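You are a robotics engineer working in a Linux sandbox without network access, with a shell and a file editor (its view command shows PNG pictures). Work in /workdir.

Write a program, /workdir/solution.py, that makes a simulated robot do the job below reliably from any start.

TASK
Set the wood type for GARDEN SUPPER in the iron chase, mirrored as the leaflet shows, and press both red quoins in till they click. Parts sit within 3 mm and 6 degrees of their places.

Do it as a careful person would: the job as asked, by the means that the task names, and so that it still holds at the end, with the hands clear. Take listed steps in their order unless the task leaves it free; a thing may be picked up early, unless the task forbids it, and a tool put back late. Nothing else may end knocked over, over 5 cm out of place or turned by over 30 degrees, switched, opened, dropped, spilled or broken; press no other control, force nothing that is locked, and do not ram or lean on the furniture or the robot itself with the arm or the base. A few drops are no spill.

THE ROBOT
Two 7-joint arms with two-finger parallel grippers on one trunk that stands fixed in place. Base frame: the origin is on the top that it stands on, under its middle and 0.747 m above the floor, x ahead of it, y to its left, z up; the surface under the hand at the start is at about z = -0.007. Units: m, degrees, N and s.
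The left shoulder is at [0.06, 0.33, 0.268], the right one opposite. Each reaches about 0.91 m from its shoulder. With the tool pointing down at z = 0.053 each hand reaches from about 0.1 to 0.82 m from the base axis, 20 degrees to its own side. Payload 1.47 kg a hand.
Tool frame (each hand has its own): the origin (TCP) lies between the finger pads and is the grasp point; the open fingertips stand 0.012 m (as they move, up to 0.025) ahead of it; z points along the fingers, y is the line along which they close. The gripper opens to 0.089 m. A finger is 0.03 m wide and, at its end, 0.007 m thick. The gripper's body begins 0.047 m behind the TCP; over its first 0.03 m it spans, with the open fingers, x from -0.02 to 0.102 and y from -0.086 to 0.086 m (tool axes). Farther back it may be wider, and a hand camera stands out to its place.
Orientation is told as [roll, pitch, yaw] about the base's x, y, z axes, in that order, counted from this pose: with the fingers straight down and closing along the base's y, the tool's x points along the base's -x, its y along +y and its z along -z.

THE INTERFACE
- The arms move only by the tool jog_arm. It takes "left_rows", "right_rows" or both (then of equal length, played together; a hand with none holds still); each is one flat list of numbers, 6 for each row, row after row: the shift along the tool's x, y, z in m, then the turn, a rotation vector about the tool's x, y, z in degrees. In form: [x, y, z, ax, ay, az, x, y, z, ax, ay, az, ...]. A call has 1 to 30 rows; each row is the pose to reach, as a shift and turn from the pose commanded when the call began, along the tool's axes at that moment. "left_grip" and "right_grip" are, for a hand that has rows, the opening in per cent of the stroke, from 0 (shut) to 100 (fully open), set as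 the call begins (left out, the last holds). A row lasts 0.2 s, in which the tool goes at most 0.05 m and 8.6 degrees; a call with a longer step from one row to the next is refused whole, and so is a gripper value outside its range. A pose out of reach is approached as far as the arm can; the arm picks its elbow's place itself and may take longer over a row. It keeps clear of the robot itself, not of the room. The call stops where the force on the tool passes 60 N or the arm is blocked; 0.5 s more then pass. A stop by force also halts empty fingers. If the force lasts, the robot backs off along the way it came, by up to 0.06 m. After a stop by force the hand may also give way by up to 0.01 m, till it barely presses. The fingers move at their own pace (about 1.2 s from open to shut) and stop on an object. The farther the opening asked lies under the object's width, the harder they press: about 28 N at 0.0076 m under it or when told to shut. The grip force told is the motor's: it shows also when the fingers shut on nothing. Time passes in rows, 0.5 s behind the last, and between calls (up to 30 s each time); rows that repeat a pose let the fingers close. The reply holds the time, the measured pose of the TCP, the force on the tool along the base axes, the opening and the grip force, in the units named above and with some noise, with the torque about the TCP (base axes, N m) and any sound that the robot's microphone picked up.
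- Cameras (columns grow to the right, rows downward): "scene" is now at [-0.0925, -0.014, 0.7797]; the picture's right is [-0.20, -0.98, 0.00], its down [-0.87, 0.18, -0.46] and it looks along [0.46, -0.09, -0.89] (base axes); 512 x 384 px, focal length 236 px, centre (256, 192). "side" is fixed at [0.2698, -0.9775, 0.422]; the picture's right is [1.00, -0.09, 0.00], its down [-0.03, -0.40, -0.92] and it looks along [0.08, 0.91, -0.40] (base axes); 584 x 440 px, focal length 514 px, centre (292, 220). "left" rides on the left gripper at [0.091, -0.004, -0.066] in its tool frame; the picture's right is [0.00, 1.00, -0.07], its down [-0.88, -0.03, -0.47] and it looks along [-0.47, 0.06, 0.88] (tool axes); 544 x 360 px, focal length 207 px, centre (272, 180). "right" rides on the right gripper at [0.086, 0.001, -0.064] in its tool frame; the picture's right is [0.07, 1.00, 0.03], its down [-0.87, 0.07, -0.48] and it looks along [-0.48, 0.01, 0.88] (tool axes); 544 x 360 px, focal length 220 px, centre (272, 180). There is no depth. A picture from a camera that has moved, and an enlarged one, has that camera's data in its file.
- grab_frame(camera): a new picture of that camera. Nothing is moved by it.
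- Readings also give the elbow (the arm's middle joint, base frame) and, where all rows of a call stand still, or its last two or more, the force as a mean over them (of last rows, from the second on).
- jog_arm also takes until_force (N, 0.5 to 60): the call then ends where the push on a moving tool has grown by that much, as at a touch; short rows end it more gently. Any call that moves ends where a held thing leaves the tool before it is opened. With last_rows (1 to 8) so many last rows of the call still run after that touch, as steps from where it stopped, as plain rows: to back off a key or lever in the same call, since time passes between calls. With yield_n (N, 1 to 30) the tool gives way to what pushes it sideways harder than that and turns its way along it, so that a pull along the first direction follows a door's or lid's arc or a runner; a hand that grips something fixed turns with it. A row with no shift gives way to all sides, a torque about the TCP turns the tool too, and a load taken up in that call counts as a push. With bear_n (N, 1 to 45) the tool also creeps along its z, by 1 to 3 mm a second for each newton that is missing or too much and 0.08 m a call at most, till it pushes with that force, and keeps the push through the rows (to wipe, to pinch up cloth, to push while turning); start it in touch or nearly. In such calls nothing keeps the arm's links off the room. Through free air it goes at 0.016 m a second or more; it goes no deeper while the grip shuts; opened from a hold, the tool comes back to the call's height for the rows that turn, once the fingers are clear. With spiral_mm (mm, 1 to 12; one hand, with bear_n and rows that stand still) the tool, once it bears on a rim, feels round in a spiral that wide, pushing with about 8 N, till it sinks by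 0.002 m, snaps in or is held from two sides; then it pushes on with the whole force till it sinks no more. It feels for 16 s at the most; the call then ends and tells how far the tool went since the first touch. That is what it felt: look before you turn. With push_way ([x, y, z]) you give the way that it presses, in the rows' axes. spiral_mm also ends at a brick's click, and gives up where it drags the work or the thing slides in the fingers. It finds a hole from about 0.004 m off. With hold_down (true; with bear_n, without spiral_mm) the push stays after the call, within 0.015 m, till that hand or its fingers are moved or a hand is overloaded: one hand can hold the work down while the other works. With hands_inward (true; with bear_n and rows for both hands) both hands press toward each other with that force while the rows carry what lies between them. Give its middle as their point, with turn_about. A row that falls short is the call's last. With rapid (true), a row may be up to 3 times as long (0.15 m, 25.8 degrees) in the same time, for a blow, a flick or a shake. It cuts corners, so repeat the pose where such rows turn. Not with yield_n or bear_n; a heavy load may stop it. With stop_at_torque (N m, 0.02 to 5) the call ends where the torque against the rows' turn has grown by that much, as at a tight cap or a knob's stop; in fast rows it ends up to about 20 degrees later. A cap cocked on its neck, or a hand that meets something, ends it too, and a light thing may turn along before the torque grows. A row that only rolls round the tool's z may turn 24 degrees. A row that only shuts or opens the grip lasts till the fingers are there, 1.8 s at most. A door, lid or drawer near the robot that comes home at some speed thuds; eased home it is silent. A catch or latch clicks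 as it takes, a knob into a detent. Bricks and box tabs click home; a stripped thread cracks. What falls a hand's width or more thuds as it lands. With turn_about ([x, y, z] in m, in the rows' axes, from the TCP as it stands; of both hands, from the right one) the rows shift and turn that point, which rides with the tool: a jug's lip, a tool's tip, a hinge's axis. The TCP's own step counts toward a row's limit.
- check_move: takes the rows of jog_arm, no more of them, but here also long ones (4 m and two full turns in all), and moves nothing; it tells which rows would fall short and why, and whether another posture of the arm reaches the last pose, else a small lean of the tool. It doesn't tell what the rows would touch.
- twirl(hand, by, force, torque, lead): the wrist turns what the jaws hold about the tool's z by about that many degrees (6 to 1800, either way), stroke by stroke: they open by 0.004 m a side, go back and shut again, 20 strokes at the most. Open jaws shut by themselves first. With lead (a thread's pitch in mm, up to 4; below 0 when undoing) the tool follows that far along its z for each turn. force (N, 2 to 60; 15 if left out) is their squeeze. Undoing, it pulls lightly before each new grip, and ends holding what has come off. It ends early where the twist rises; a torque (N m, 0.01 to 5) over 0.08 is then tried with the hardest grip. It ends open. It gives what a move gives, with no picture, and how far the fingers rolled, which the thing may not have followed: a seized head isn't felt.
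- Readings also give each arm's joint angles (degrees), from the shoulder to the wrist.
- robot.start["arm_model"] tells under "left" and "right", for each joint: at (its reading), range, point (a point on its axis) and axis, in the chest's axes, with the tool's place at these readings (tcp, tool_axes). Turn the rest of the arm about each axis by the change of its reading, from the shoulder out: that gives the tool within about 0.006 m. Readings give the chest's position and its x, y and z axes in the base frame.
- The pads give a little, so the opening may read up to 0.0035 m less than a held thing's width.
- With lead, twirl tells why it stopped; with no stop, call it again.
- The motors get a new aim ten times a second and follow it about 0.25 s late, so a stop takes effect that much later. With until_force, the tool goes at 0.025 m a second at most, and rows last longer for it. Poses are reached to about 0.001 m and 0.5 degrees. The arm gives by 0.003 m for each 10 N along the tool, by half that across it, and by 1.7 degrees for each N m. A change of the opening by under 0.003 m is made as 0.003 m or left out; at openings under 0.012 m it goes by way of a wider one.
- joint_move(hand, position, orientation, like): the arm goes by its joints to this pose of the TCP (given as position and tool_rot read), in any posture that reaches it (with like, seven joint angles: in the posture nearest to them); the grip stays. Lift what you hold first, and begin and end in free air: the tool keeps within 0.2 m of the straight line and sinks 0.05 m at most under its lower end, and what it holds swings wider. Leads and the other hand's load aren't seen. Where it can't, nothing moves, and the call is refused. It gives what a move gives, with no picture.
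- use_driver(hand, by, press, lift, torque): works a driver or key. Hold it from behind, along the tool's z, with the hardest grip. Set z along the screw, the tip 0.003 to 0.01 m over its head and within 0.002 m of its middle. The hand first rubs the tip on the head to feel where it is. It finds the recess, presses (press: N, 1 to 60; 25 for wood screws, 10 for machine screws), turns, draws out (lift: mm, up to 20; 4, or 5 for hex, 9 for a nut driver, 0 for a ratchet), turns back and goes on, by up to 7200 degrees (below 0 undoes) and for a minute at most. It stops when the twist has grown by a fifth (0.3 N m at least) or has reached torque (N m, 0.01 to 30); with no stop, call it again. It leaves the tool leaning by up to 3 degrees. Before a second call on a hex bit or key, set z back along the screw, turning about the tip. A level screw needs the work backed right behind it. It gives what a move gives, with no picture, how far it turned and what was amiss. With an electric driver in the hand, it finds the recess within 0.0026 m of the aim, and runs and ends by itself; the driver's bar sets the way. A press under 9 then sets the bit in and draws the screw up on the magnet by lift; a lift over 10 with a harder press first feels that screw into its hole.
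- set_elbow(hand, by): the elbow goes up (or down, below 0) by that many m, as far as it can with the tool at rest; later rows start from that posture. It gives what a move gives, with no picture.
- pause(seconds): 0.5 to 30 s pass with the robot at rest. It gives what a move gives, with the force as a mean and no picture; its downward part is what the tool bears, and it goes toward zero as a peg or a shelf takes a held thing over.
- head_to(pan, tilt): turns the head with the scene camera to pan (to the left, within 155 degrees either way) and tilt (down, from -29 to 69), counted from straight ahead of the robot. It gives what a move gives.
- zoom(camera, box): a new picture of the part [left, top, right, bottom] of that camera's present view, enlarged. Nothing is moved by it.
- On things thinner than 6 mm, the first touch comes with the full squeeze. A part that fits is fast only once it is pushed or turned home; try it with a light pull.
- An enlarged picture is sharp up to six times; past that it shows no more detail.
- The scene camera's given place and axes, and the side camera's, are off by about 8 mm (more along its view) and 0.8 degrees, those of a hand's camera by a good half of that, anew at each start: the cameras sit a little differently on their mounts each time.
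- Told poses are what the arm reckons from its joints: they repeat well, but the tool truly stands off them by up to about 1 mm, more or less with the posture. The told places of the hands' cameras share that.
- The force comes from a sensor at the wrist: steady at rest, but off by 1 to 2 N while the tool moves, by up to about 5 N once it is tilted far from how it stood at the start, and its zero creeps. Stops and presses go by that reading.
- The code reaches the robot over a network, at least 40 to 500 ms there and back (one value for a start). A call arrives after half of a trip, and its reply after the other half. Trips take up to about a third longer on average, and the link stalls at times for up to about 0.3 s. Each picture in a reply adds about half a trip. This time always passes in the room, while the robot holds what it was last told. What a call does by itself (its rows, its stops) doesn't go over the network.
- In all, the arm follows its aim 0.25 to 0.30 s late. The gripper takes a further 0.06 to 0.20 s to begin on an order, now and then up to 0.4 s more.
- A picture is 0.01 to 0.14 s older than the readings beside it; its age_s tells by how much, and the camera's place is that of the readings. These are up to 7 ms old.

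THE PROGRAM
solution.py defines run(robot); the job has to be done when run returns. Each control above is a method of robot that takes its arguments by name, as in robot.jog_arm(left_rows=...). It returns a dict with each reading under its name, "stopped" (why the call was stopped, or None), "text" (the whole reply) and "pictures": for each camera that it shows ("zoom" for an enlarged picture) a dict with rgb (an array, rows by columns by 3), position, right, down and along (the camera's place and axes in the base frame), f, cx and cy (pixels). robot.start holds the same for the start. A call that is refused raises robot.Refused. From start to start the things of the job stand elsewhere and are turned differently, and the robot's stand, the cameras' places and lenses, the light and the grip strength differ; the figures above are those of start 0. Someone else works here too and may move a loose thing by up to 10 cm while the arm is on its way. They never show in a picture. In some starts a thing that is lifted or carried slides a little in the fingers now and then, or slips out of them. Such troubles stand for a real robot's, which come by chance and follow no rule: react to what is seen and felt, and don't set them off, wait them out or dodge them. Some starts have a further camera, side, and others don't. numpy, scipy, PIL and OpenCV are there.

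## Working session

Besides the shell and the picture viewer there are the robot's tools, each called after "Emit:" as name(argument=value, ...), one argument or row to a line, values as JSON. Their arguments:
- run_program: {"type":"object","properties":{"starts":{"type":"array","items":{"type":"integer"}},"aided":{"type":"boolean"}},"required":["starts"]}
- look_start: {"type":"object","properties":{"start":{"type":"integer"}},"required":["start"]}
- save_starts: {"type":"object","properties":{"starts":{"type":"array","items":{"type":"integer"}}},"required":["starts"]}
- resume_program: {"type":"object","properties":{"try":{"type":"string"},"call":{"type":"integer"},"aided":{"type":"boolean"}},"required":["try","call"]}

Start 0 reads:
clock: 0.0
left_position: [0.4978, -0.0258, 0.2522]
left_tool_rot: [0.0, 0.0, 0.0]
left_ft_force: [0.0, 0.0, 0.0]
left_torque: [0.0, 0.0, 0.0]
left_gripper_width: 0.0887
left_grasp_force: 0.0
left_joint angles: [27.7, 18.0, 13.6, 90.4, -4.4, 72.1, -138.0]
left_elbow: [0.177, 0.254, 0.531]
right_position: [0.4111, -0.3409, 0.2552]
right_tool_rot: [-0.1, -0.1, -0.1]
right_ft_force: [0.0, 0.0, 0.0]
right_torque: [0.0, 0.0, 0.0]
right_gripper_width: 0.0887
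right_grasp_force: 0.1
right_joint angles: [69.9, -49.1, -53.9, 133.0, -38.1, 83.0, -146.5]
right_elbow: [0.0311, -0.5328, 0.483]
chest position: [-0.0001, 0.0001, 0.2679]
chest axes: [[1.0, 0.0005, 0.0], [-0.0005, 1.0, 0.0], [0.0, 0.0, 1.0]]
head pan, tilt: [-11.7, 62.3]
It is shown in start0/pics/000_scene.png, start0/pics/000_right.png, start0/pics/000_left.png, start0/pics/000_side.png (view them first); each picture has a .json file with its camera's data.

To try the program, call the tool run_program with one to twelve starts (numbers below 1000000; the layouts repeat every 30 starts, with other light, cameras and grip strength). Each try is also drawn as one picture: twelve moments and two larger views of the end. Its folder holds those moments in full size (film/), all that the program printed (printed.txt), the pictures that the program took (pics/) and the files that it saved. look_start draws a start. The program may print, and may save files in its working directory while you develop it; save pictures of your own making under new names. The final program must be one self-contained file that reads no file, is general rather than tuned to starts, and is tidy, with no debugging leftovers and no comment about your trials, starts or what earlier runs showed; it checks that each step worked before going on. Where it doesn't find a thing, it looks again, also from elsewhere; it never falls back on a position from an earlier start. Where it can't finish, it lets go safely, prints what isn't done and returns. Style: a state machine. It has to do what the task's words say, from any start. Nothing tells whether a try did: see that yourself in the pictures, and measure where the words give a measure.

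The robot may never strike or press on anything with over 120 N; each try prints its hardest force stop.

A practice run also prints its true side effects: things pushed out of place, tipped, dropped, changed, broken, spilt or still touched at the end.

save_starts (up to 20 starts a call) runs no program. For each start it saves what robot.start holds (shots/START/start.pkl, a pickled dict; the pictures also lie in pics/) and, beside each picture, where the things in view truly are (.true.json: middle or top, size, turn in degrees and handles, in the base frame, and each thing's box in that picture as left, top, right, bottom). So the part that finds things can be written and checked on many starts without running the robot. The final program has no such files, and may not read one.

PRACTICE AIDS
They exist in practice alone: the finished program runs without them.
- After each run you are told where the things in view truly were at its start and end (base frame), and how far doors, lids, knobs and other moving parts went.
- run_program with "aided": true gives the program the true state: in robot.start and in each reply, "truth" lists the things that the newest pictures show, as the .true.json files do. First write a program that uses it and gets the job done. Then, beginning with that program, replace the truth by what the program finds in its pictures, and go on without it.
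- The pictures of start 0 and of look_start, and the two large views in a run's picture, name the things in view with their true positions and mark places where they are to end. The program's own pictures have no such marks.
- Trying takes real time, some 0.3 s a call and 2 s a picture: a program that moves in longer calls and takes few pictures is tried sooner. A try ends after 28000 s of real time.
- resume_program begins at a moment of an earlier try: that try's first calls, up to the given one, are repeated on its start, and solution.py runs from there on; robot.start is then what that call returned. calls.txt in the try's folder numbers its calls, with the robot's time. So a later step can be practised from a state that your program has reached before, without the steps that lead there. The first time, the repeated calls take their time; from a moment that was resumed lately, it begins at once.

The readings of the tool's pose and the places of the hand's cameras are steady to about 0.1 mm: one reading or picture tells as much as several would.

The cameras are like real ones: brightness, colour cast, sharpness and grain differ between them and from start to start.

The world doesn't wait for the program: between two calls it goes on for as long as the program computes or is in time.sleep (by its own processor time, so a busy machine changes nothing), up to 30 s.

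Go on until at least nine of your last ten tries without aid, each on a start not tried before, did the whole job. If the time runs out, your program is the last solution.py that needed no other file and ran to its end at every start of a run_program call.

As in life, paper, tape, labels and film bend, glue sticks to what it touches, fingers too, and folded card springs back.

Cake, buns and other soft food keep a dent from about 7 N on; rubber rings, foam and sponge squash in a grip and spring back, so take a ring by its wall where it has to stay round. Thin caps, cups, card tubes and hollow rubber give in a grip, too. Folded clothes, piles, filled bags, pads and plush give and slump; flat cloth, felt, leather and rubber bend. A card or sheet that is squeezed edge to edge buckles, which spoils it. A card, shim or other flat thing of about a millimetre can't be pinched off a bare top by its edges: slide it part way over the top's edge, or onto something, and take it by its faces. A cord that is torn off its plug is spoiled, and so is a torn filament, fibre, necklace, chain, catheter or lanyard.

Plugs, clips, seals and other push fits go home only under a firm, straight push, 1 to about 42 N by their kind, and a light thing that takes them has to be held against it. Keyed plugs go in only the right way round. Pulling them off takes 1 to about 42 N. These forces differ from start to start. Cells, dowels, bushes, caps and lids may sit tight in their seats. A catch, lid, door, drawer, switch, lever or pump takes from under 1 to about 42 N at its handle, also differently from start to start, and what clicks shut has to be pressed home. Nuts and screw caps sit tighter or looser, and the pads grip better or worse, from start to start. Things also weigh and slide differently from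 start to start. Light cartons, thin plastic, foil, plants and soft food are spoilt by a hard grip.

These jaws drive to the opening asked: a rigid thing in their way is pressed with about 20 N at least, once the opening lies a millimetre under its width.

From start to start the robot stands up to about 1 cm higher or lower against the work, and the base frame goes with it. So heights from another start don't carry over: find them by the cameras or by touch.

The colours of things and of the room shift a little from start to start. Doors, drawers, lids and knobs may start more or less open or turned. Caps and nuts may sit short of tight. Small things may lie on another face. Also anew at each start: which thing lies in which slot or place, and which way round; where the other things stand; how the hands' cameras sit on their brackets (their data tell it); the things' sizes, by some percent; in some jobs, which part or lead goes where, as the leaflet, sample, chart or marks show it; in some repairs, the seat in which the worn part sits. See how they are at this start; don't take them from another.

```bash
cd /workdir; ls -laR . | head -50; cat start0/pics/*.json; nproc; python3 -V; python3 -c "import cv2, numpy, scipy; print(cv2.__version__, numpy.__version__, scipy.__version__)"
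```

```text
.:
total 16
drwxr-xr-x  4 agent agent 4096 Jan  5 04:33 .
drwxr-xr-x 22 root  root  4096 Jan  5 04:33 ..
drwxr-xr-x  2 agent agent 4096 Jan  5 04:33 pics
drwxr-xr-x  3 agent agent 4096 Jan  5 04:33 start0

./pics:
total 8
drwxr-xr-x 2 agent agent 4096 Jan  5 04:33 .
drwxr-xr-x 4 agent agent 4096 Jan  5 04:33 ..

./start0:
total 12
drwxr-xr-x 3 agent agent 4096 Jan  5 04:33 .
drwxr-xr-x 4 agent agent 4096 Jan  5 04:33 ..
drwxr-xr-x 2 agent agent 4096 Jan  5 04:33 pics

./start0/pics:
total 1220
drwxr-xr-x 2 agent agent   4096 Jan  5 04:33 .
drwxr-xr-x 3 agent agent   4096 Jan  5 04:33 ..
-rw-r--r-- 1 agent agent    199 Jan  1  1970 000_left.json
-rw-r--r-- 1 agent agent 251529 Jan  1  1970 000_left.png
-rw-r--r-- 1 agent agent    200 Jan  1  1970 000_right.json
-rw-r--r-- 1 agent agent 276541 Jan  1  1970 000_right.png
-rw-r--r-- 1 agent agent    198 Jan  1  1970 000_scene.json
-rw-r--r-- 1 agent agent 338741 Jan  1  1970 000_scene.png
-rw-r--r-- 1 agent agent    197 Jan  1  1970 000_side.json
-rw-r--r-- 1 agent agent 349610 Jan  1  1970 000_side.png
{"position": [0.4043, -0.0307, 0.3185], "right": [-0.005, 0.9977, 0.0669], "down": [0.8842, -0.0268, 0.4663], "along": [0.4671, 0.0616, -0.8821], "f": 206.7, "cx": 272.0, "cy": 180.0, "age_s": 0.052}{"position": [0.3239, -0.3397, 0.3182], "right": [-0.0659, 0.9974, -0.0276], "down": [0.8724, 0.0711, 0.4837], "along": [0.4844, 0.0078, -0.8748], "f": 220.2, "cx": 272.0, "cy": 180.0, "age_s": 0.025}{"position": [-0.0925, -0.014, 0.7797], "right": [-0.2022, -0.9793, 0.0], "down": [-0.8671, 0.179, -0.4649], "along": [0.4553, -0.094, -0.8854], "f": 236.5, "cx": 256.0, "cy": 192.0, "age_s": 0.047}{"position": [0.2698, -0.9775, 0.422], "right": [0.9963, -0.0856, 0.0], "down": [-0.0342, -0.3983, -0.9166], "along": [0.0784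, 0.9133, -0.3998], "f": 513.6, "cx": 292.0, "cy": 220.0, "age_s": 0.09}2
Python 3.13.15
4.12.0 2.3.5 1.16.1
```

View /workdir/start0/pics/000_scene.png

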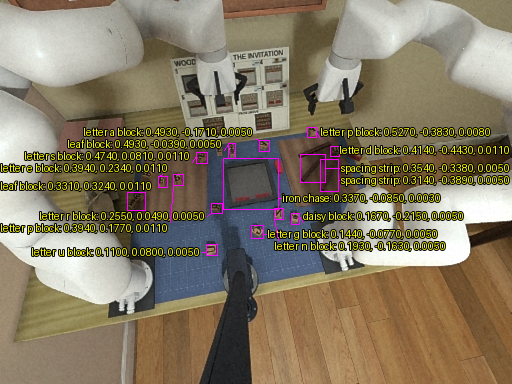

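View /workdir/start0/pics/000_right.png

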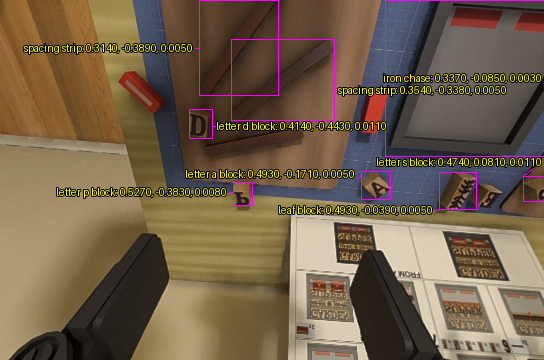

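View /workdir/start0/pics/000_left.png

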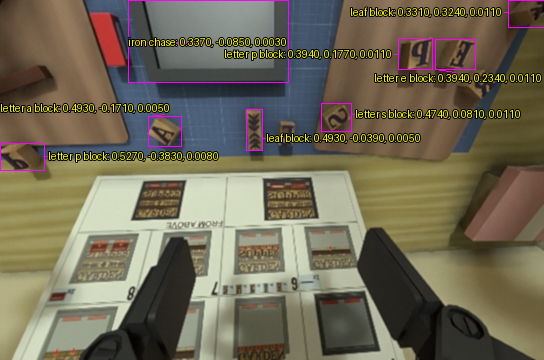

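View /workdir/start0/pics/000_side.png

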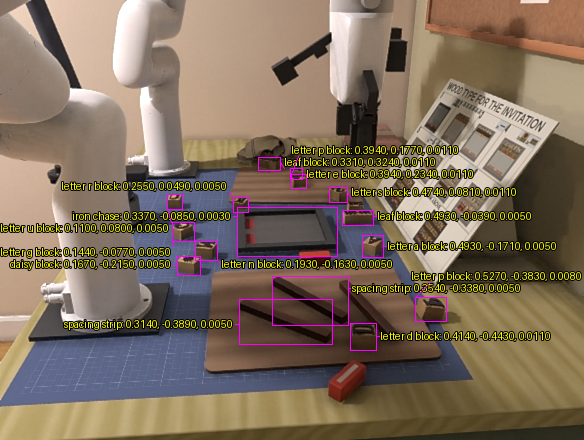

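Emit:
save_starts(
  starts=[0,1,2,3,4,5,6,7,8,9,10,11,12,13,14,15,16,17,18,19],
)

```text
shots/0: start.pkl, pics/000_scene.true.json, pics/000_right.true.json, pics/000_left.true.json, pics/000_side.true.json
shots/1: start.pkl, pics/000_scene.true.json, pics/000_right.true.json, pics/000_left.true.json, pics/000_side.true.json
shots/2: start.pkl, pics/000_scene.true.json, pics/000_right.true.json, pics/000_left.true.json, pics/000_side.true.json
shots/3: start.pkl, pics/000_scene.true.json, pics/000_right.true.json, pics/000_left.true.json, pics/000_side.true.json
shots/4: start.pkl, pics/000_scene.true.json, pics/000_right.true.json, pics/000_left.true.json, pics/000_side.true.json
shots/5: start.pkl, pics/000_scene.true.json, pics/000_right.true.json, pics/000_left.true.json, pics/000_side.true.json
shots/6: start.pkl, pics/000_scene.true.json, pics/000_right.true.json, pics/000_left.true.json, pics/000_side.true.json
shots/7: start.pkl, pics/000_scene.true.json, pics/000_right.true.json, pics/000_left.true.json, pics/000_side.true.json
shots/8: start.pkl, pics/000_scene.true.json, pics/000_right.true.json, pics/000_left.true.json, pics/000_side.true.json
shots/9: start.pkl, pics/000_scene.true.json, pics/000_right.true.json, pics/000_left.true.json, pics/000_side.true.json
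shots/10: start.pkl, pics/000_scene.true.json, pics/000_right.true.json, pics/000_left.true.json, pics/000_side.true.json
shots/11: start.pkl, pics/000_scene.true.json, pics/000_right.true.json, pics/000_left.true.json, pics/000_side.true.json
shots/12: start.pkl, pics/000_scene.true.json, pics/000_right.true.json, pics/000_left.true.json, pics/000_side.true.json
shots/13: start.pkl, pics/000_scene.true.json, pics/000_right.true.json, pics/000_left.true.json, pics/000_side.true.json
shots/14: start.pkl, pics/000_scene.true.json, pics/000_right.true.json, pics/000_left.true.json, pics/000_side.true.json
shots/15: start.pkl, pics/000_scene.true.json, pics/000_right.true.json, pics/000_left.true.json, pics/000_side.true.json
shots/16: start.pkl, pics/000_scene.true.json, pics/000_right.true.json, pics/000_left.true.json, pics/000_side.true.json
shots/17: start.pkl, pics/000_scene.true.json, pics/000_right.true.json, pics/000_left.true.json, pics/000_side.true.json
shots/18: start.pkl, pics/000_scene.true.json, pics/000_right.true.json, pics/000_left.true.json, pics/000_side.true.json
shots/19: start.pkl, pics/000_scene.true.json, pics/000_right.true.json, pics/000_left.true.json, pics/000_side.true.json
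```

Emit:
look_start(
  start=1,
)

```text
clock: 0.0
left_position: [0.4494, 0.2874, 0.2637]
left_tool_rot: [-0.1, 0.0, -0.1]
left_ft_force: [0.0, 0.0, 0.0]
left_torque: [0.0, 0.0, 0.0]
left_gripper_width: 0.0888
left_grasp_force: 0.1
left_joint angles: [86.3, -45.1, -61.1, 124.9, -38.6, 82.8, -140.1]
left_elbow: [0.0943, 0.5221, 0.493]
right_position: [0.4235, -0.1858, 0.2642]
right_tool_rot: [0.0, 0.0, 0.0]
right_ft_force: [0.0, 0.0, 0.0]
right_torque: [0.0, 0.0, 0.0]
right_gripper_width: 0.0888
right_grasp_force: 0.0
right_joint angles: [66.2, -21.6, -39.0, 127.3, -14.2, 70.4, -146.0]
right_elbow: [0.0621, -0.4071, 0.555]
chest position: [-0.0002, -0.0001, 0.2681]
chest axes: [[1.0, 0.0001, 0.0], [-0.0001, 1.0, 0.0], [0.0, 0.0, 1.0]]
head pan, tilt: [-5.9, 61.3]
pictures: runs/002_start1/pics/000_scene.png, runs/002_start1/pics/000_right.png, runs/002_start1/pics/000_left.png, runs/002_start1/pics/000_side.png
```

```bash
cd /workdir; ls shots/0 shots/0/pics; cat shots/0/pics/000_scene.true.json; echo; python3 -c "
import pickle
s=pickle.load(open('shots/0/start.pkl','rb'))
for k,v in s.items():
    if k!='pictures': print(k,':',v)
for k,v in s['pictures'].items():
    print(k,{a:(b if a!='rgb' else b.shape) for a,b in v.items()})
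"
```

```text
shots/0:
pics
start.pkl

shots/0/pics:
000_left.json
000_left.png
000_left.true.json
000_right.json
000_right.png
000_right.true.json
000_scene.json
000_scene.png
000_scene.true.json
000_side.json
000_side.png
000_side.true.json
{"time_s": 0.0, "things": [{"name": "iron chase", "centre": [0.337, -0.085, 0.003], "size": [0.178, 0.178, 0.02], "yaw": -89.0, "tilt": 0, "foot_top_z": [-0.007, 0.013], "box": [223, 158, 278, 209]}, {"name": "letter g block", "centre": [0.144, -0.077, 0.005], "size": [0.025, 0.031, 0.024], "yaw": -43.0, "tilt": 0, "foot_top_z": [-0.007, 0.018], "box": [251, 225, 263, 238]}, {"name": "letter a block", "centre": [0.493, -0.171, 0.005], "size": [0.026, 0.031, 0.024], "yaw": 142.0, "tilt": 0, "foot_top_z": [-0.007, 0.018], "box": [259, 140, 269, 151]}, {"name": "letter r block", "centre": [0.255, 0.049, 0.005], "size": [0.024, 0.031, 0.024], "yaw": -20.0, "tilt": 0, "foot_top_z": [-0.007, 0.018], "box": [211, 203, 222, 213]}, {"name": "letter d block", "centre": [0.414, -0.443, 0.011], "size": [0.025, 0.031, 0.024], "yaw": -99.0, "tilt": 0, "foot_top_z": [-0.001, 0.023], "box": [330, 146, 339, 156]}, {"name": "letter e block", "centre": [0.394, 0.234, 0.011], "size": [0.021, 0.031, 0.024], "yaw": 82.0, "tilt": 0, "foot_top_z": [-0.001, 0.023], "box": [158, 176, 167, 187]}, {"name": "letter n block", "centre": [0.193, -0.163, 0.005], "size": [0.026, 0.031, 0.024], "yaw": -107.0, "tilt": 0, "foot_top_z": [-0.007, 0.018], "box": [274, 208, 283, 219]}, {"name": "spacing strip", "centre": [0.354, -0.338, 0.005], "size": [0.146, 0.015, 0.013], "yaw": 129.0, "tilt": 0, "foot_top_z": [-0.001, 0.011], "box": [300, 154, 325, 182]}, {"name": "leaf block", "centre": [0.493, -0.039, 0.005], "size": [0.057, 0.021, 0.024], "yaw": 1.0, "tilt": 0, "foot_top_z":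 [-0.007, 0.018], "box": [228, 143, 235, 158]}, {"name": "daisy block", "centre": [0.167, -0.215, 0.005], "size": [0.031, 0.021, 0.024], "yaw": 157.0, "tilt": 0, "foot_top_z": [-0.007, 0.018], "box": [291, 213, 299, 224]}, {"name": "leaf block", "centre": [0.331, 0.324, 0.011], "size": [0.057, 0.021, 0.024], "yaw": -38.0, "tilt": 0, "foot_top_z": [-0.001, 0.023], "box": [127, 192, 145, 210]}, {"name": "spacing strip", "centre": [0.314, -0.389, 0.005], "size": [0.146, 0.015, 0.013], "yaw": 142.0, "tilt": 0, "foot_top_z": [-0.001, 0.011], "box": [320, 159, 338, 191]}, {"name": "letter s block", "centre": [0.474, 0.081, 0.011], "size": [0.023, 0.031, 0.024], "yaw": -146.0, "tilt": 0, "foot_top_z": [-0.001, 0.023], "box": [196, 152, 207, 163]}, {"name": "letter u block", "centre": [0.11, 0.08, 0.005], "size": [0.027, 0.031, 0.024], "yaw": -3.0, "tilt": 0, "foot_top_z": [-0.007, 0.018], "box": [206, 244, 217, 255]}, {"name": "letter p block", "centre": [0.527, -0.383, 0.008], "size": [0.026, 0.031, 0.024], "yaw": -85.0, "tilt": 13, "foot_top_z": [-0.007, 0.024], "box": [307, 127, 316, 137]}, {"name": "letter p block", "centre": [0.394, 0.177, 0.011], "size": [0.026, 0.031, 0.024], "yaw": 101.0, "tilt": 0, "foot_top_z": [-0.001, 0.023], "box": [173, 174, 183, 185]}]}
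stopped : None
text : clock: 0.0
left_position: [0.4978, -0.0258, 0.2522]
left_tool_rot: [0.0, 0.0, 0.0]
left_ft_force: [0.0, 0.0, 0.0]
left_torque: [0.0, 0.0, 0.0]
left_gripper_width: 0.0887
left_grasp_force: 0.0
left_joint angles: [27.7, 18.0, 13.6, 90.4, -4.4, 72.1, -138.0]
left_elbow: [0.177, 0.254, 0.531]
right_position: [0.4111, -0.3409, 0.2552]
right_tool_rot: [-0.1, -0.1, -0.1]
right_ft_force: [0.0, 0.0, 0.0]
right_torque: [0.0, 0.0, 0.0]
right_gripper_width: 0.0887
right_grasp_force: 0.1
right_joint angles: [69.9, -49.1, -53.9, 133.0, -38.1, 83.0, -146.5]
right_elbow: [0.0311, -0.5328, 0.483]
chest position: [-0.0001, 0.0001, 0.2679]
chest axes: [[1.0, 0.0005, 0.0], [-0.0005, 1.0, 0.0], [0.0, 0.0, 1.0]]
head pan, tilt: [-11.7, 62.3]
clock : 0.0
left_position : [0.4978, -0.0258, 0.2522]
left_tool_rot : [0.0, 0.0, 0.0]
left_ft_force : [0.0, 0.0, 0.0]
left_torque : [0.0, 0.0, 0.0]
left_gripper_width : 0.0887
left_grasp_force : 0.0
left_joint angles : [27.7, 18.0, 13.6, 90.4, -4.4, 72.1, -138.0]
left_elbow : [0.177, 0.254, 0.531]
right_position : [0.4111, -0.3409, 0.2552]
right_tool_rot : [-0.1, -0.1, -0.1]
right_ft_force : [0.0, 0.0, 0.0]
right_torque : [0.0, 0.0, 0.0]
right_gripper_width : 0.0887
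right_grasp_force : 0.1
right_joint angles : [69.9, -49.1, -53.9, 133.0, -38.1, 83.0, -146.5]
right_elbow : [0.0311, -0.5328, 0.483]
chest position : [-0.0001, 0.0001, 0.2679]
chest axes : [[1.0, 0.0005, 0.0], [-0.0005, 1.0, 0.0], [0.0, 0.0, 1.0]]
head pan, tilt : [-11.7, 62.3]
arm_model : {'left': {'at': [27.7, 18.03, 13.58, 90.4, -4.39, 72.09, -138.0], 'range': [[-175.0, 175.0], [-116.0, 118.0], [-175.0, 175.0], [-3.0, 181.0], [-175.0, 175.0], [-95.0, 178.0], [-175.0, 175.0]], 'point': [[0.06, 0.33, 0.0], [0.06, 0.33, 0.0], [0.1403, 0.2878, 0.2786], [0.1775, 0.2544, 0.2628], [0.4414, 0.0249, 0.231], [0.4414, 0.0249, 0.231], [0.4979, -0.026, 0.134]], 'axis': [[0.0, 0.0, -1.0], [0.4648, 0.8854, 0.0], [-0.2741, 0.1439, -0.9509], [0.6495, 0.7569, -0.0727], [-0.7073, 0.6365, 0.3076], [0.669, 0.7433, 0.0002], [0.0, -0.0002, 1.0]], 'slides': [False, False, False, False, False, False, False], 'tcp': [0.4979, -0.0259, -0.0158], 'tool_axes': [[-1.0, -0.0003, 0.0], [-0.0003, 1.0, 0.0002], [0.0, 0.0002, -1.0]]}, 'right': {'at': [69.87, -49.05, -53.95, 133.03, -38.11, 82.98, -146.53], 'range': [[-175.0, 175.0], [-116.0, 118.0], [-175.0, 175.0], [-3.0, 181.0], [-175.0, 175.0], [-95.0, 178.0], [-175.0, 175.0]], 'point': [[0.06, -0.33, 0.0], [0.06, -0.33, 0.0], [-0.0162, -0.5378, 0.1921], [0.0307, -0.5334, 0.2154], [0.3471, -0.3824, 0.2341], [0.3471, -0.3824, 0.2341], [0.4107, -0.3408, 0.1371]], 'axis': [[0.0, 0.0, 1.0], [-0.9389, 0.3442, 0.0], [-0.2599, -0.7092, 0.6554], [-0.3702, 0.7, 0.6106], [0.8293, 0.5453, -0.1223], [-0.5496, 0.8354, -0.0024], [0.0012, -0.002, -1.0]], 'slides': [False, False, False, False, False, False, False], 'tcp': [0.4109, -0.3411, -0.0127], 'tool_axes': [[-1.0, 0.0022, -0.0012], [0.0022, 1.0, -0.002], [0.0012, -0.002, -1.0]]}}
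scene {'position': array([-0.0925, -0.014 ,  0.7797]), 'right': array([-0.2022, -0.9793,  0.    ]), 'down': array([-0.8671,  0.179 , -0.4649]), 'along': array([ 0.4553, -0.094 , -0.8854]), 'f': 236.5, 'cx': 256.0, 'cy': 192.0, 'age_s': 0.047, 'rgb': (384, 512, 3)}
right {'position': array([ 0.3239, -0.3397,  0.3182]), 'right': array([-0.0659,  0.9974, -0.0276]), 'down': array([0.8724, 0.0711, 0.4837]), 'along': array([ 0.4844,  0.0078, -0.8748]), 'f': 220.2, 'cx': 272.0, 'cy': 180.0, 'age_s': 0.025, 'rgb': (360, 544, 3)}
left {'position': array([ 0.4043, -0.0307,  0.3185]), 'right': array([-0.005 ,  0.9977,  0.0669]), 'down': array([ 0.8842, -0.0268,  0.4663]), 'along': array([ 0.4671,  0.0616, -0.8821]), 'f': 206.7, 'cx': 272.0, 'cy': 180.0, 'age_s': 0.052, 'rgb': (360, 544, 3)}
side {'position': array([ 0.2698, -0.9775,  0.422 ]), 'right': array([ 0.9963, -0.0856,  0.    ]), 'down': array([-0.0342, -0.3983, -0.9166]), 'along': array([ 0.0784,  0.9133, -0.3998]), 'f': 513.6, 'cx': 292.0, 'cy': 220.0, 'age_s': 0.09, 'rgb': (440, 584, 3)}
```

View /workdir/runs/002_start1/pics/000_scene.png

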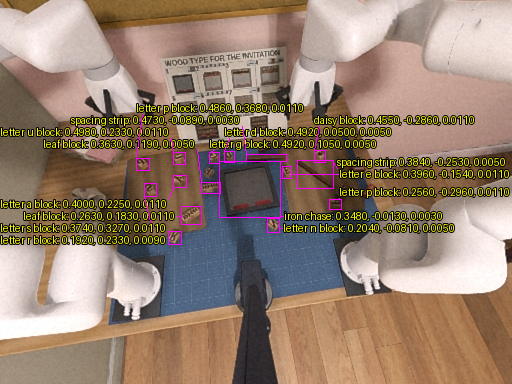

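Emit:
save_starts(
  starts=[20,21,22,23,24,25,26,27,28,29],
)

```text
shots/20: start.pkl, pics/000_scene.true.json, pics/000_right.true.json, pics/000_left.true.json, pics/000_side.true.json
shots/21: start.pkl, pics/000_scene.true.json, pics/000_right.true.json, pics/000_left.true.json, pics/000_side.true.json
shots/22: start.pkl, pics/000_scene.true.json, pics/000_right.true.json, pics/000_left.true.json, pics/000_side.true.json
shots/23: start.pkl, pics/000_scene.true.json, pics/000_right.true.json, pics/000_left.true.json, pics/000_side.true.json
shots/24: start.pkl, pics/000_scene.true.json, pics/000_right.true.json, pics/000_left.true.json, pics/000_side.true.json
shots/25: start.pkl, pics/000_scene.true.json, pics/000_right.true.json, pics/000_left.true.json, pics/000_side.true.json
shots/26: start.pkl, pics/000_scene.true.json, pics/000_right.true.json, pics/000_left.true.json, pics/000_side.true.json
shots/27: start.pkl, pics/000_scene.true.json, pics/000_right.true.json, pics/000_left.true.json, pics/000_side.true.json
shots/28: start.pkl, pics/000_scene.true.json, pics/000_right.true.json, pics/000_left.true.json, pics/000_side.true.json
shots/29: start.pkl, pics/000_scene.true.json, pics/000_right.true.json, pics/000_left.true.json, pics/000_side.true.json
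```

```bash
cd /workdir; cat > tools_truth.py <<'E'
import json,glob,sys
def truth(s):
    out={}
    for f in sorted(glob.glob(f'shots/{s}/pics/*.true.json')):
        for t in json.load(open(f))['things']:
            out[(t['name'],tuple(t['centre']))]=t
    return list(out.values())
if __name__=='__main__':
    for s in range(30):
        T=truth(s)
        print('start',s,len(T), len(glob.glob(f'shots/{s}/pics/*.true.json')))
        for t in sorted(T,key=lambda t:t['name']):
            if len(sys.argv)>1 and s>int(sys.argv[1]): continue
            print('   ',t['name'],t['centre'],t['size'],t['yaw'],t['tilt'],t['foot_top_z'], {k:v for k,v in t.items() if k not in ('name','centre','size','yaw','tilt','foot_top_z','box')})
E
python3 tools_truth.py 4
cat > solution.py <<'E'
import numpy as np
def run(robot):
    r=robot.jog_arm(left_rows=sum([[0.0,0.04*i,0,0,0,0] for i in range(1,9)],[]))
    print(r['text'])
    r=robot.grab_frame(camera='scene')
    print(r['text'])
    for box in ([165,40,295,140],[170,45,235,94],[230,45,295,94],[170,85,235,134],[230,85,295,134],[210,150,295,214],[280,135,365,199]):
        r=robot.zoom(camera='scene',box=box)
        print(r['text'], {k:(v if k!='rgb' else v.shape) for k,v in r['pictures']['zoom'].items()})
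    r=robot.zoom(camera='side',box=[380,70,570,270])
E
```

```text
start 0 16 4
    daisy block [0.167, -0.215, 0.005] [0.031, 0.021, 0.024] 157.0 0 [-0.007, 0.018] {}
    iron chase [0.337, -0.085, 0.003] [0.178, 0.178, 0.02] -89.0 0 [-0.007, 0.013] {}
    leaf block [0.493, -0.039, 0.005] [0.057, 0.021, 0.024] 1.0 0 [-0.007, 0.018] {}
    leaf block [0.331, 0.324, 0.011] [0.057, 0.021, 0.024] -38.0 0 [-0.001, 0.023] {}
    letter a block [0.493, -0.171, 0.005] [0.026, 0.031, 0.024] 142.0 0 [-0.007, 0.018] {}
    letter d block [0.414, -0.443, 0.011] [0.025, 0.031, 0.024] -99.0 0 [-0.001, 0.023] {}
    letter e block [0.394, 0.234, 0.011] [0.021, 0.031, 0.024] 82.0 0 [-0.001, 0.023] {}
    letter g block [0.144, -0.077, 0.005] [0.025, 0.031, 0.024] -43.0 0 [-0.007, 0.018] {}
    letter n block [0.193, -0.163, 0.005] [0.026, 0.031, 0.024] -107.0 0 [-0.007, 0.018] {}
    letter p block [0.527, -0.383, 0.008] [0.026, 0.031, 0.024] -85.0 13 [-0.007, 0.024] {}
    letter p block [0.394, 0.177, 0.011] [0.026, 0.031, 0.024] 101.0 0 [-0.001, 0.023] {}
    letter r block [0.255, 0.049, 0.005] [0.024, 0.031, 0.024] -20.0 0 [-0.007, 0.018] {}
    letter s block [0.474, 0.081, 0.011] [0.023, 0.031, 0.024] -146.0 0 [-0.001, 0.023] {}
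    letter u block [0.11, 0.08, 0.005] [0.027, 0.031, 0.024] -3.0 0 [-0.007, 0.018] {}
    spacing strip [0.354, -0.338, 0.005] [0.146, 0.015, 0.013] 129.0 0 [-0.001, 0.011] {}
    spacing strip [0.314, -0.389, 0.005] [0.146, 0.015, 0.013] 142.0 0 [-0.001, 0.011] {}
start 1 16 4
    daisy block [0.455, -0.286, 0.011] [0.032, 0.021, 0.025] -155.0 0 [-0.001, 0.024] {}
    iron chase [0.348, -0.013, 0.003] [0.181, 0.181, 0.02] -84.0 0 [-0.007, 0.013] {}
    leaf block [0.363, 0.119, 0.005] [0.058, 0.021, 0.025] 97.0 0 [-0.007, 0.017] {}
    leaf block [0.263, 0.183, 0.011] [0.058, 0.021, 0.025] -54.0 0 [-0.001, 0.024] {}
    letter a block [0.4, 0.225, 0.011] [0.027, 0.032, 0.025] -30.0 0 [-0.001, 0.024] {}
    letter d block [0.492, 0.05, 0.005] [0.025, 0.032, 0.025] -68.0 0 [-0.007, 0.017] {}
    letter e block [0.396, -0.154, 0.011] [0.021, 0.032, 0.025] 104.0 0 [-0.001, 0.024] {}
    letter g block [0.492, 0.105, 0.005] [0.026, 0.032, 0.025] -162.0 0 [-0.007, 0.017] {}
    letter n block [0.204, -0.081, 0.005] [0.026, 0.032, 0.025] 131.0 0 [-0.007, 0.017] {}
    letter p block [0.256, -0.296, 0.011] [0.026, 0.032, 0.025] 176.0 0 [-0.001, 0.024] {}
    letter p block [0.486, 0.368, 0.011] [0.026, 0.032, 0.025] -49.0 0 [-0.001, 0.024] {}
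    letter r block [0.192, 0.233, 0.009] [0.024, 0.032, 0.025] 63.0 12 [-0.008, 0.025] {}
    letter s block [0.374, 0.327, 0.011] [0.024, 0.032, 0.025] 116.0 0 [-0.001, 0.024] {}
    letter u block [0.498, 0.233, 0.011] [0.028, 0.032, 0.025] -160.0 0 [-0.001, 0.024] {}
    spacing strip [0.384, -0.253, 0.005] [0.149, 0.015, 0.013] 41.0 0 [-0.001, 0.012] {}
    spacing strip [0.473, -0.089, 0.003] [0.149, 0.015, 0.013] -95.0 3 [-0.007, 0.013] {}
start 2 16 4
    daisy block [0.092, -0.255, 0.011] [0.031, 0.021, 0.024] -14.0 0 [-0.001, 0.023] {}
    iron chase [0.372, -0.066, 0.009] [0.178, 0.178, 0.02] -85.0 0 [-0.001, 0.019] {}
    leaf block [0.46, -0.317, 0.018] [0.057, 0.021, 0.024] 80.0 0 [0.005, 0.03] {}
    leaf block [0.132, 0.082, 0.011] [0.057, 0.021, 0.024] 59.0 0 [-0.001, 0.023] {}
    letter a block [0.234, -0.126, 0.011] [0.026, 0.031, 0.024] 31.0 0 [-0.001, 0.023] {}
    letter d block [0.211, 0.088, 0.011] [0.025, 0.031, 0.024] -117.0 0 [-0.001, 0.023] {}
    letter e block [0.319, -0.481, 0.015] [0.021, 0.031, 0.024] 143.0 13 [-0.001, 0.031] {}
    letter g block [0.515, -0.069, 0.011] [0.025, 0.031, 0.024] 27.0 0 [-0.001, 0.023] {}
    letter n block [0.428, 0.246, 0.018] [0.026, 0.031, 0.024] -42.0 0 [0.005, 0.03] {}
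    letter p block [0.521, -0.301, 0.014] [0.025, 0.031, 0.024] 172.0 18 [-0.001, 0.03] {}
    letter p block [0.444, 0.174, 0.018] [0.025, 0.031, 0.024] 56.0 0 [0.005, 0.03] {}
    letter r block [0.333, 0.305, 0.018] [0.024, 0.031, 0.024] -83.0 0 [0.005, 0.03] {}
    letter s block [0.318, 0.204, 0.018] [0.023, 0.031, 0.024] -79.0 0 [0.005, 0.03] {}
    letter u block [0.105, 0.241, 0.011] [0.027, 0.031, 0.024] -165.0 0 [-0.001, 0.023] {}
    spacing strip [0.367, -0.303, 0.012] [0.146, 0.015, 0.013] 84.0 0 [0.005, 0.018] {}
    spacing strip [0.143, -0.157, 0.005] [0.146, 0.015, 0.013] 66.0 0 [-0.001, 0.012] {}
start 3 16 4
    daisy block [0.469, 0.023, 0.009] [0.029, 0.019, 0.022] 97.0 0 [-0.002, 0.02] {}
    iron chase [0.297, 0.003, 0.007] [0.162, 0.162, 0.018] -87.0 0 [-0.002, 0.016] {}
    leaf block [0.484, -0.196, 0.015] [0.052, 0.019, 0.022] 103.0 0 [0.004, 0.026] {}
    leaf block [0.326, 0.122, 0.009] [0.052, 0.019, 0.022] 165.0 0 [-0.002, 0.02] {}
    letter a block [0.233, 0.279, 0.015] [0.024, 0.029, 0.022] 119.0 0 [0.004, 0.026] {}
    letter d block [0.365, 0.319, 0.015] [0.022, 0.029, 0.022] 175.0 0 [0.004, 0.026] {}
    letter e block [0.179, -0.075, 0.009] [0.019, 0.029, 0.022] -99.0 0 [-0.002, 0.02] {}
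    letter g block [0.361, 0.391, 0.015] [0.023, 0.029, 0.022] -176.0 0 [0.004, 0.026] {}
    letter n block [0.168, 0.055, 0.009] [0.023, 0.029, 0.022] -164.0 0 [-0.002, 0.02] {}
    letter p block [0.216, -0.219, 0.015] [0.023, 0.029, 0.022] 91.0 0 [0.004, 0.026] {}
    letter p block [0.433, 0.106, 0.009] [0.023, 0.029, 0.022] 76.0 0 [-0.002, 0.02] {}
    letter r block [0.428, 0.292, 0.015] [0.022, 0.029, 0.022] 53.0 0 [0.004, 0.026] {}
    letter s block [0.362, 0.256, 0.015] [0.021, 0.029, 0.022] -132.0 0 [0.004, 0.026] {}
    letter u block [0.115, 0.053, 0.009] [0.025, 0.029, 0.022] -161.0 0 [-0.002, 0.02] {}
    spacing strip [0.355, -0.234, 0.01] [0.133, 0.013, 0.011] -126.0 0 [0.004, 0.015] {}
    spacing strip [0.237, -0.152, 0.01] [0.133, 0.013, 0.011] -43.0 0 [0.004, 0.015] {}
start 4 16 4
    daisy block [0.475, -0.024, 0.002] [0.03, 0.02, 0.023] -168.0 0 [-0.01, 0.013] {}
    iron chase [0.31, -0.004, 0.0] [0.17, 0.17, 0.019] -88.0 0 [-0.01, 0.009] {}
    leaf block [0.292, 0.437, 0.007] [0.055, 0.02, 0.023] -83.0 0 [-0.004, 0.019] {}
    leaf block [0.392, 0.407, 0.007] [0.055, 0.02, 0.023] 61.0 0 [-0.004, 0.019] {}
    letter a block [0.135, -0.064, 0.002] [0.025, 0.03, 0.023] -12.0 0 [-0.01, 0.013] {}
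    letter d block [0.337, 0.118, 0.002] [0.023, 0.03, 0.023] 96.0 0 [-0.01, 0.013] {}
    letter e block [0.245, -0.304, 0.007] [0.02, 0.03, 0.023] 128.0 0 [-0.004, 0.019] {}
    letter g block [0.306, 0.237, 0.007] [0.024, 0.03, 0.023] -59.0 0 [-0.004, 0.019] {}
    letter n block [0.224, 0.147, 0.002] [0.024, 0.03, 0.023] 144.0 0 [-0.01, 0.013] {}
    letter p block [0.343, 0.349, 0.007] [0.024, 0.03, 0.023] -91.0 0 [-0.004, 0.019] {}
    letter p block [0.197, 0.402, 0.007] [0.024, 0.03, 0.023] -11.0 0 [-0.004, 0.019] {}
    letter r block [0.175, 0.344, 0.007] [0.023, 0.03, 0.023] 59.0 0 [-0.004, 0.019] {}
    letter s block [0.357, 0.257, 0.007] [0.022, 0.03, 0.023] 139.0 0 [-0.004, 0.019] {}
    letter u block [0.068, 0.202, 0.002] [0.026, 0.03, 0.023] -107.0 0 [-0.01, 0.013] {}
    spacing strip [0.297, -0.245, 0.002] [0.14, 0.014, 0.012] -55.0 0 [-0.004, 0.008] {}
    spacing strip [0.386, -0.331, 0.002] [0.14, 0.014, 0.012] -94.0 0 [-0.004, 0.008] {}
start 5 16 4
start 6 16 4
start 7 16 4
start 8 16 4
start 9 16 4
start 10 16 4
start 11 16 4
start 12 16 4
start 13 16 4
start 14 16 4
start 15 16 4
start 16 16 4
start 17 16 4
start 18 16 4
start 19 16 4
start 20 16 4
start 21 16 4
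start 22 16 4
start 23 16 4
start 24 16 4
start 25 16 4
start 26 16 4
start 27 16 4
start 28 16 4
start 29 16 4
```

Emit:
run_program(
  starts=[0],
  aided=true,
)

```text
start 0: the program ran to its end; ended at 8 s after 10 calls; force stops 0; side effects: none; picture: runs/004_start0/film.png
truly, at the start (base frame, m): iron chase middle [0.337, -0.085, 0.003], turned -89.0 degrees; letter g block middle [0.144, -0.077, 0.005], turned -43.0 degrees; letter a block middle [0.493, -0.171, 0.005], turned 142.0 degrees; letter r block middle [0.255, 0.049, 0.005], turned -20.0 degrees; letter d block middle [0.414, -0.443, 0.011], turned -99.0 degrees; letter e block middle [0.394, 0.234, 0.011], turned 82.0 degrees; letter n block middle [0.193, -0.163, 0.005], turned -107.0 degrees; spacing strip middle [0.354, -0.338, 0.005], turned 129.0 degrees; leaf block middle [0.493, -0.039, 0.005], turned 1.0 degrees; daisy block middle [0.167, -0.215, 0.005], turned 157.0 degrees; leaf block middle [0.331, 0.324, 0.011], turned -38.0 degrees; spacing strip middle [0.314, -0.389, 0.005], turned 142.0 degrees; letter s block middle [0.474, 0.081, 0.011], turned -146.0 degrees; letter u block middle [0.11, 0.08, 0.005], turned -3.0 degrees; letter p block middle [0.527, -0.383, 0.008], turned -85.0 degrees; letter p block middle [0.394, 0.177, 0.011], turned 101.0 degrees
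truly, at the end (base frame, m): iron chase middle [0.337, -0.085, 0.003], turned -89.0 degrees; letter g block middle [0.144, -0.077, 0.005], turned -43.0 degrees; letter a block middle [0.493, -0.171, 0.005], turned 142.0 degrees; letter r block middle [0.255, 0.049, 0.005], turned -20.0 degrees; letter d block middle [0.414, -0.443, 0.011], turned -99.0 degrees; letter e block middle [0.394, 0.234, 0.011], turned 82.0 degrees; letter n block middle [0.193, -0.163, 0.005], turned -107.0 degrees; spacing strip middle [0.354, -0.338, 0.005], turned 129.0 degrees; leaf block middle [0.493, -0.039, 0.005], turned 1.0 degrees; daisy block middle [0.167, -0.215, 0.005], turned 157.0 degrees; leaf block middle [0.331, 0.324, 0.011], turned -38.0 degrees; spacing strip middle [0.314, -0.389, 0.005], turned 142.0 degrees; letter s block middle [0.474, 0.081, 0.011], turned -146.0 degrees; letter u block middle [0.11, 0.08, 0.005], turned -3.0 degrees; letter p block middle [0.527, -0.383, 0.008], turned -85.0 degrees; letter p block middle [0.394, 0.177, 0.011], turned 101.0 degrees
r_width: 0.0887
right_grasp_force: 0.0
right_joint angles: [69.9, -49.1, -54.0, 133.0, -38.1, 83.0, -146.6]
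right_elbow: [0.0311, -0.5328, 0.483]
left joints allow a turn about the tool's z of: [0.0, -350.0]
chest position: [-0.0001, 0.0001, 0.2679]
chest axes: [[1.0, 0.0001, 0.0], [-0.0001, 1.0, 0.0], [0.0, 0.0, 1.0]]
head pan, tilt: [-11.7, 62.3]
taken
3.84 times; it has an f, cx and cy of its own {'position': array([-0.0926, -0.0139,  0.7797]), 'right': array([-0.2027, -0.9792,  0.    ]), 'down': array([-0.867 ,  0.1794, -0.4649]), 'along': array([ 0.4552, -0.0942, -0.8854]), 'f': 908.3, 'cx': 355.8, 'cy': 583.7, 'age_s': 0.05, 'rgb': (384, 512, 3)}
7.84 times; it has an f, cx and cy of its own {'position': array([-0.0926, -0.0139,  0.7797]), 'right': array([-0.2027, -0.9792,  0.    ]), 'down': array([-0.867 ,  0.1794, -0.4649]), 'along': array([ 0.4552, -0.0942, -0.8854]), 'f': 1853.7, 'cx': 675.3, 'cy': 1152.0, 'age_s': 0.046, 'rgb': (384, 512, 3)}
7.84 times; it has an f, cx and cy of its own {'position': array([-0.0926, -0.0139,  0.7797]), 'right': array([-0.2027, -0.9792,  0.    ]), 'down': array([-0.867 ,  0.1794, -0.4649]), 'along': array([ 0.4552, -0.0942, -0.8854]), 'f': 1853.7, 'cx': 205.1, 'cy': 1152.0, 'age_s': 0.021, 'rgb': (384, 512, 3)}
7.84 times; it has an f, cx and cy of its own {'position': array([-0.0926, -0.0139,  0.7797]), 'right': array([-0.2027, -0.9792,  0.    ]), 'down': array([-0.867 ,  0.1794, -0.4649]), 'along': array([ 0.4552, -0.0942, -0.8854]), 'f': 1853.7, 'cx': 675.3, 'cy': 838.5, 'age_s': 0.047, 'rgb': (384, 512, 3)}
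7.84 times; it has an f, cx and cy of its own {'position': array([-0.0926, -0.0139,  0.7797]), 'right': array([-0.2027, -0.9792,  0.    ]), 'down': array([-0.867 ,  0.1794, -0.4649]), 'along': array([ 0.4552, -0.0942, -0.8854]), 'f': 1853.7, 'cx': 205.1, 'cy': 838.5, 'age_s': 0.026, 'rgb': (384, 512, 3)}
6.00 times; it has an f, cx and cy of its own {'position': array([-0.0926, -0.0139,  0.7797]), 'right': array([-0.2027, -0.9792,  0.    ]), 'down': array([-0.867 ,  0.1794, -0.4649]), 'along': array([ 0.4552, -0.0942, -0.8854]), 'f': 1419.2, 'cx': 277.0, 'cy': 252.0, 'age_s': 0.052, 'rgb': (384, 512, 3)}
6.00 times; it has an f, cx and cy of its own {'position': array([-0.0926, -0.0139,  0.7797]), 'right': array([-0.2027, -0.9792,  0.    ]), 'down': array([-0.867 ,  0.1794, -0.4649]), 'along': array([ 0.4552, -0.0942, -0.8854]), 'f': 1419.2, 'cx': -143.0, 'cy': 342.0, 'age_s': 0.024, 'rgb': (384, 512, 3)}
```

```bash
cd /workdir; ls runs/004_start0 runs/004_start0/pics runs/004_start0/film; cat runs/004_start0/calls.txt | cut -c1-200; head -30 runs/004_start0/printed.txt
cat > mont.py <<'E'
import sys,cv2,numpy as np
def mont(files,out,cols=2,scale=1):
    ims=[cv2.imread(f) if isinstance(f,str) else f for f in files]
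    h=max(i.shape[0] for i in ims);w=max(i.shape[1] for i in ims)
    rows=(len(ims)+cols-1)//cols
    M=np.zeros((rows*h,cols*w,3),np.uint8)
    for k,i in enumerate(ims):
        if i.ndim==2: i=cv2.cvtColor(i,cv2.COLOR_GRAY2BGR)
        M[(k//cols)*h:(k//cols)*h+i.shape[0],(k%cols)*w:(k%cols)*w+i.shape[1]]=i
    if scale!=1: M=cv2.resize(M,None,fx=scale,fy=scale,interpolation=cv2.INTER_CUBIC if scale>1 else cv2.INTER_AREA)
    cv2.imwrite(out,M)
if __name__=='__main__':
    mont(sys.argv[4:],sys.argv[1],int(sys.argv[2]),float(sys.argv[3]))
E
python3 mont.py pics/m.png 2 1.5 $(ls runs/004_start0/pics/*zoom.png | sed -n 2,5p)
python3 mont.py pics/m2.png 2 1.5 $(ls runs/004_start0/pics/*zoom.png | sed -n '1p;6,8p')
```

```text
runs/004_start0:
calls.txt
film
film.png
pics
printed.txt
solution.py

runs/004_start0/film:
00_0s.png
01_0s.png
02_0s.png
03_3s.png
04_3s.png
05_3s.png
06_3s.png
07_3s.png
08_3s.png
09_8s.png
10_8s.png
11_8s.png

runs/004_start0/pics:
000_left.json
000_left.png
000_right.json
000_right.png
000_scene.json
000_scene.png
000_side.json
000_side.png
002_scene.json
002_scene.png
003_zoom.json
003_zoom.png
004_zoom.json
004_zoom.png
005_zoom.json
005_zoom.png
006_zoom.json
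006_zoom.png
007_zoom.json
007_zoom.png
008_zoom.json
008_zoom.png
009_zoom.json
009_zoom.png
010_zoom.json
010_zoom.png
1 2.4 s jog_arm
2 2.7 s grab_frame
3 3.3 s zoom
4 3.9 s zoom
5 4.5 s zoom
6 5.1 s zoom
7 5.7 s zoom
8 6.3 s zoom
9 6.8 s zoom
10 7.4 s zoom
clock: 2.4
left_position: [0.4979, 0.295, 0.252]
left_tool_rot: [-0.2, 0.0, 0.0]
left_ft_force: [-0.1, 0.3, -0.2]
left_torque: [-0.04, -0.03, 0.01]
left_gripper_width: 0.0887
left_grasp_force: 0.1
left_joint angles: [6.9, -6.6, -2.2, 120.2, -0.1, 66.4, -175.3]
left_elbow: [0.078, 0.3299, 0.5652]
right_position: [0.4109, -0.3411, 0.2552]
right_tool_rot: [-0.1, -0.1, -0.1]
right_ft_force: [-0.1, 0.1, 0.0]
right_torque: [-0.01, -0.02, 0.0]
right_gripper_width: 0.0887
right_grasp_force: 0.0
right_joint angles: [69.9, -49.1, -54.0, 133.0, -38.1, 83.0, -146.6]
right_elbow: [0.0311, -0.5328, 0.483]
left joints allow a turn about the tool's z of: [0.0, -350.0]
chest position: [-0.0001, 0.0001, 0.2679]
chest axes: [[1.0, 0.0001, 0.0], [-0.0001, 1.0, 0.0], [0.0, 0.0, 1.0]]
head pan, tilt: [-11.7, 62.3]
taken
3.84 times; it has an f, cx and cy of its own {'position': array([-0.0926, -0.0139,  0.7797]), 'right': array([-0.2027, -0.9792,  0.    ]), 'down': array([-0.867 ,  0.1794, -0.4649]), 'along': array([ 0.4552, -0.0942, -0.8854]), 'f': 908.3, 'cx': 355.8, 'cy': 583.7, 'age_s': 0.05, 'rgb': (384, 512, 3)}
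7.84 times; it has an f, cx and cy of its own {'position': array([-0.0926, -0.0139,  0.7797]), 'right': array([-0.2027, -0.9792,  0.    ]), 'down': array([-0.867 ,  0.1794, -0.4649]), 'along': array([ 0.4552, -0.0942, -0.8854]), 'f': 1853.7, 'cx': 675.3, 'cy': 1152.0, 'age_s': 0.046, 'rgb': (384, 512, 3)}
7.84 times; it has an f, cx and cy of its own {'position': array([-0.0926, -0.0139,  0.7797]), 'right': array([-0.2027, -0.9792,  0.    ]), 'down': array([-0.867 ,  0.1794, -0.4649]), 'along': array([ 0.4552, -0.0942, -0.8854]), 'f': 1853.7, 'cx': 205.1, 'cy': 1152.0, 'age_s': 0.021, 'rgb': (384, 512, 3)}
7.84 times; it has an f, cx and cy of its own {'position': array([-0.0926, -0.0139,  0.7797]), 'right': array([-0.2027, -0.9792,  0.    ]), 'down': array([-0.867 ,  0.1794, -0.4649]), 'along': array([ 0.4552, -0.0942, -0.8854]), 'f': 1853.7, 'cx': 675.3, 'cy': 838.5, 'age_s': 0.047, 'rgb': (384, 512, 3)}
7.84 times; it has an f, cx and cy of its own {'position': array([-0.0926, -0.0139,  0.7797]), 'right': array([-0.2027, -0.9792,  0.    ]), 'down': array([-0.867 ,  0.1794, -0.4649]), 'along': array([ 0.4552, -0.0942, -0.8854]), 'f': 1853.7, 'cx': 205.1, 'cy': 838.5, 'age_s': 0.026, 'rgb': (384, 512, 3)}
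6.00 times; it has an f, cx and cy of its own {'position': array([-0.0926, -0.0139,  0.7797]), 'right': array([-0.2027, -0.9792,  0.    ]), 'down': array([-0.867 ,  0.1794, -0.4649]), 'along': array([ 0.4552, -0.0942, -0.8854]), 'f': 1419.2, 'cx': 277.0, 'cy': 252.0, 'age_s': 0.052, 'rgb': (384, 512, 3)}
6.00 times; it has an f, cx and cy of its own {'position': array([-0.0926, -0.0139,  0.7797]), 'right': array([-0.2027, -0.9792,  0.    ]), 'down': array([-0.867 ,  0.1794, -0.4649]), 'along': array([ 0.4552, -0.0942, -0.8854]), 'f': 1419.2, 'cx': -143.0, 'cy': 342.0, 'age_s': 0.024, 'rgb': (384, 512, 3)}
```

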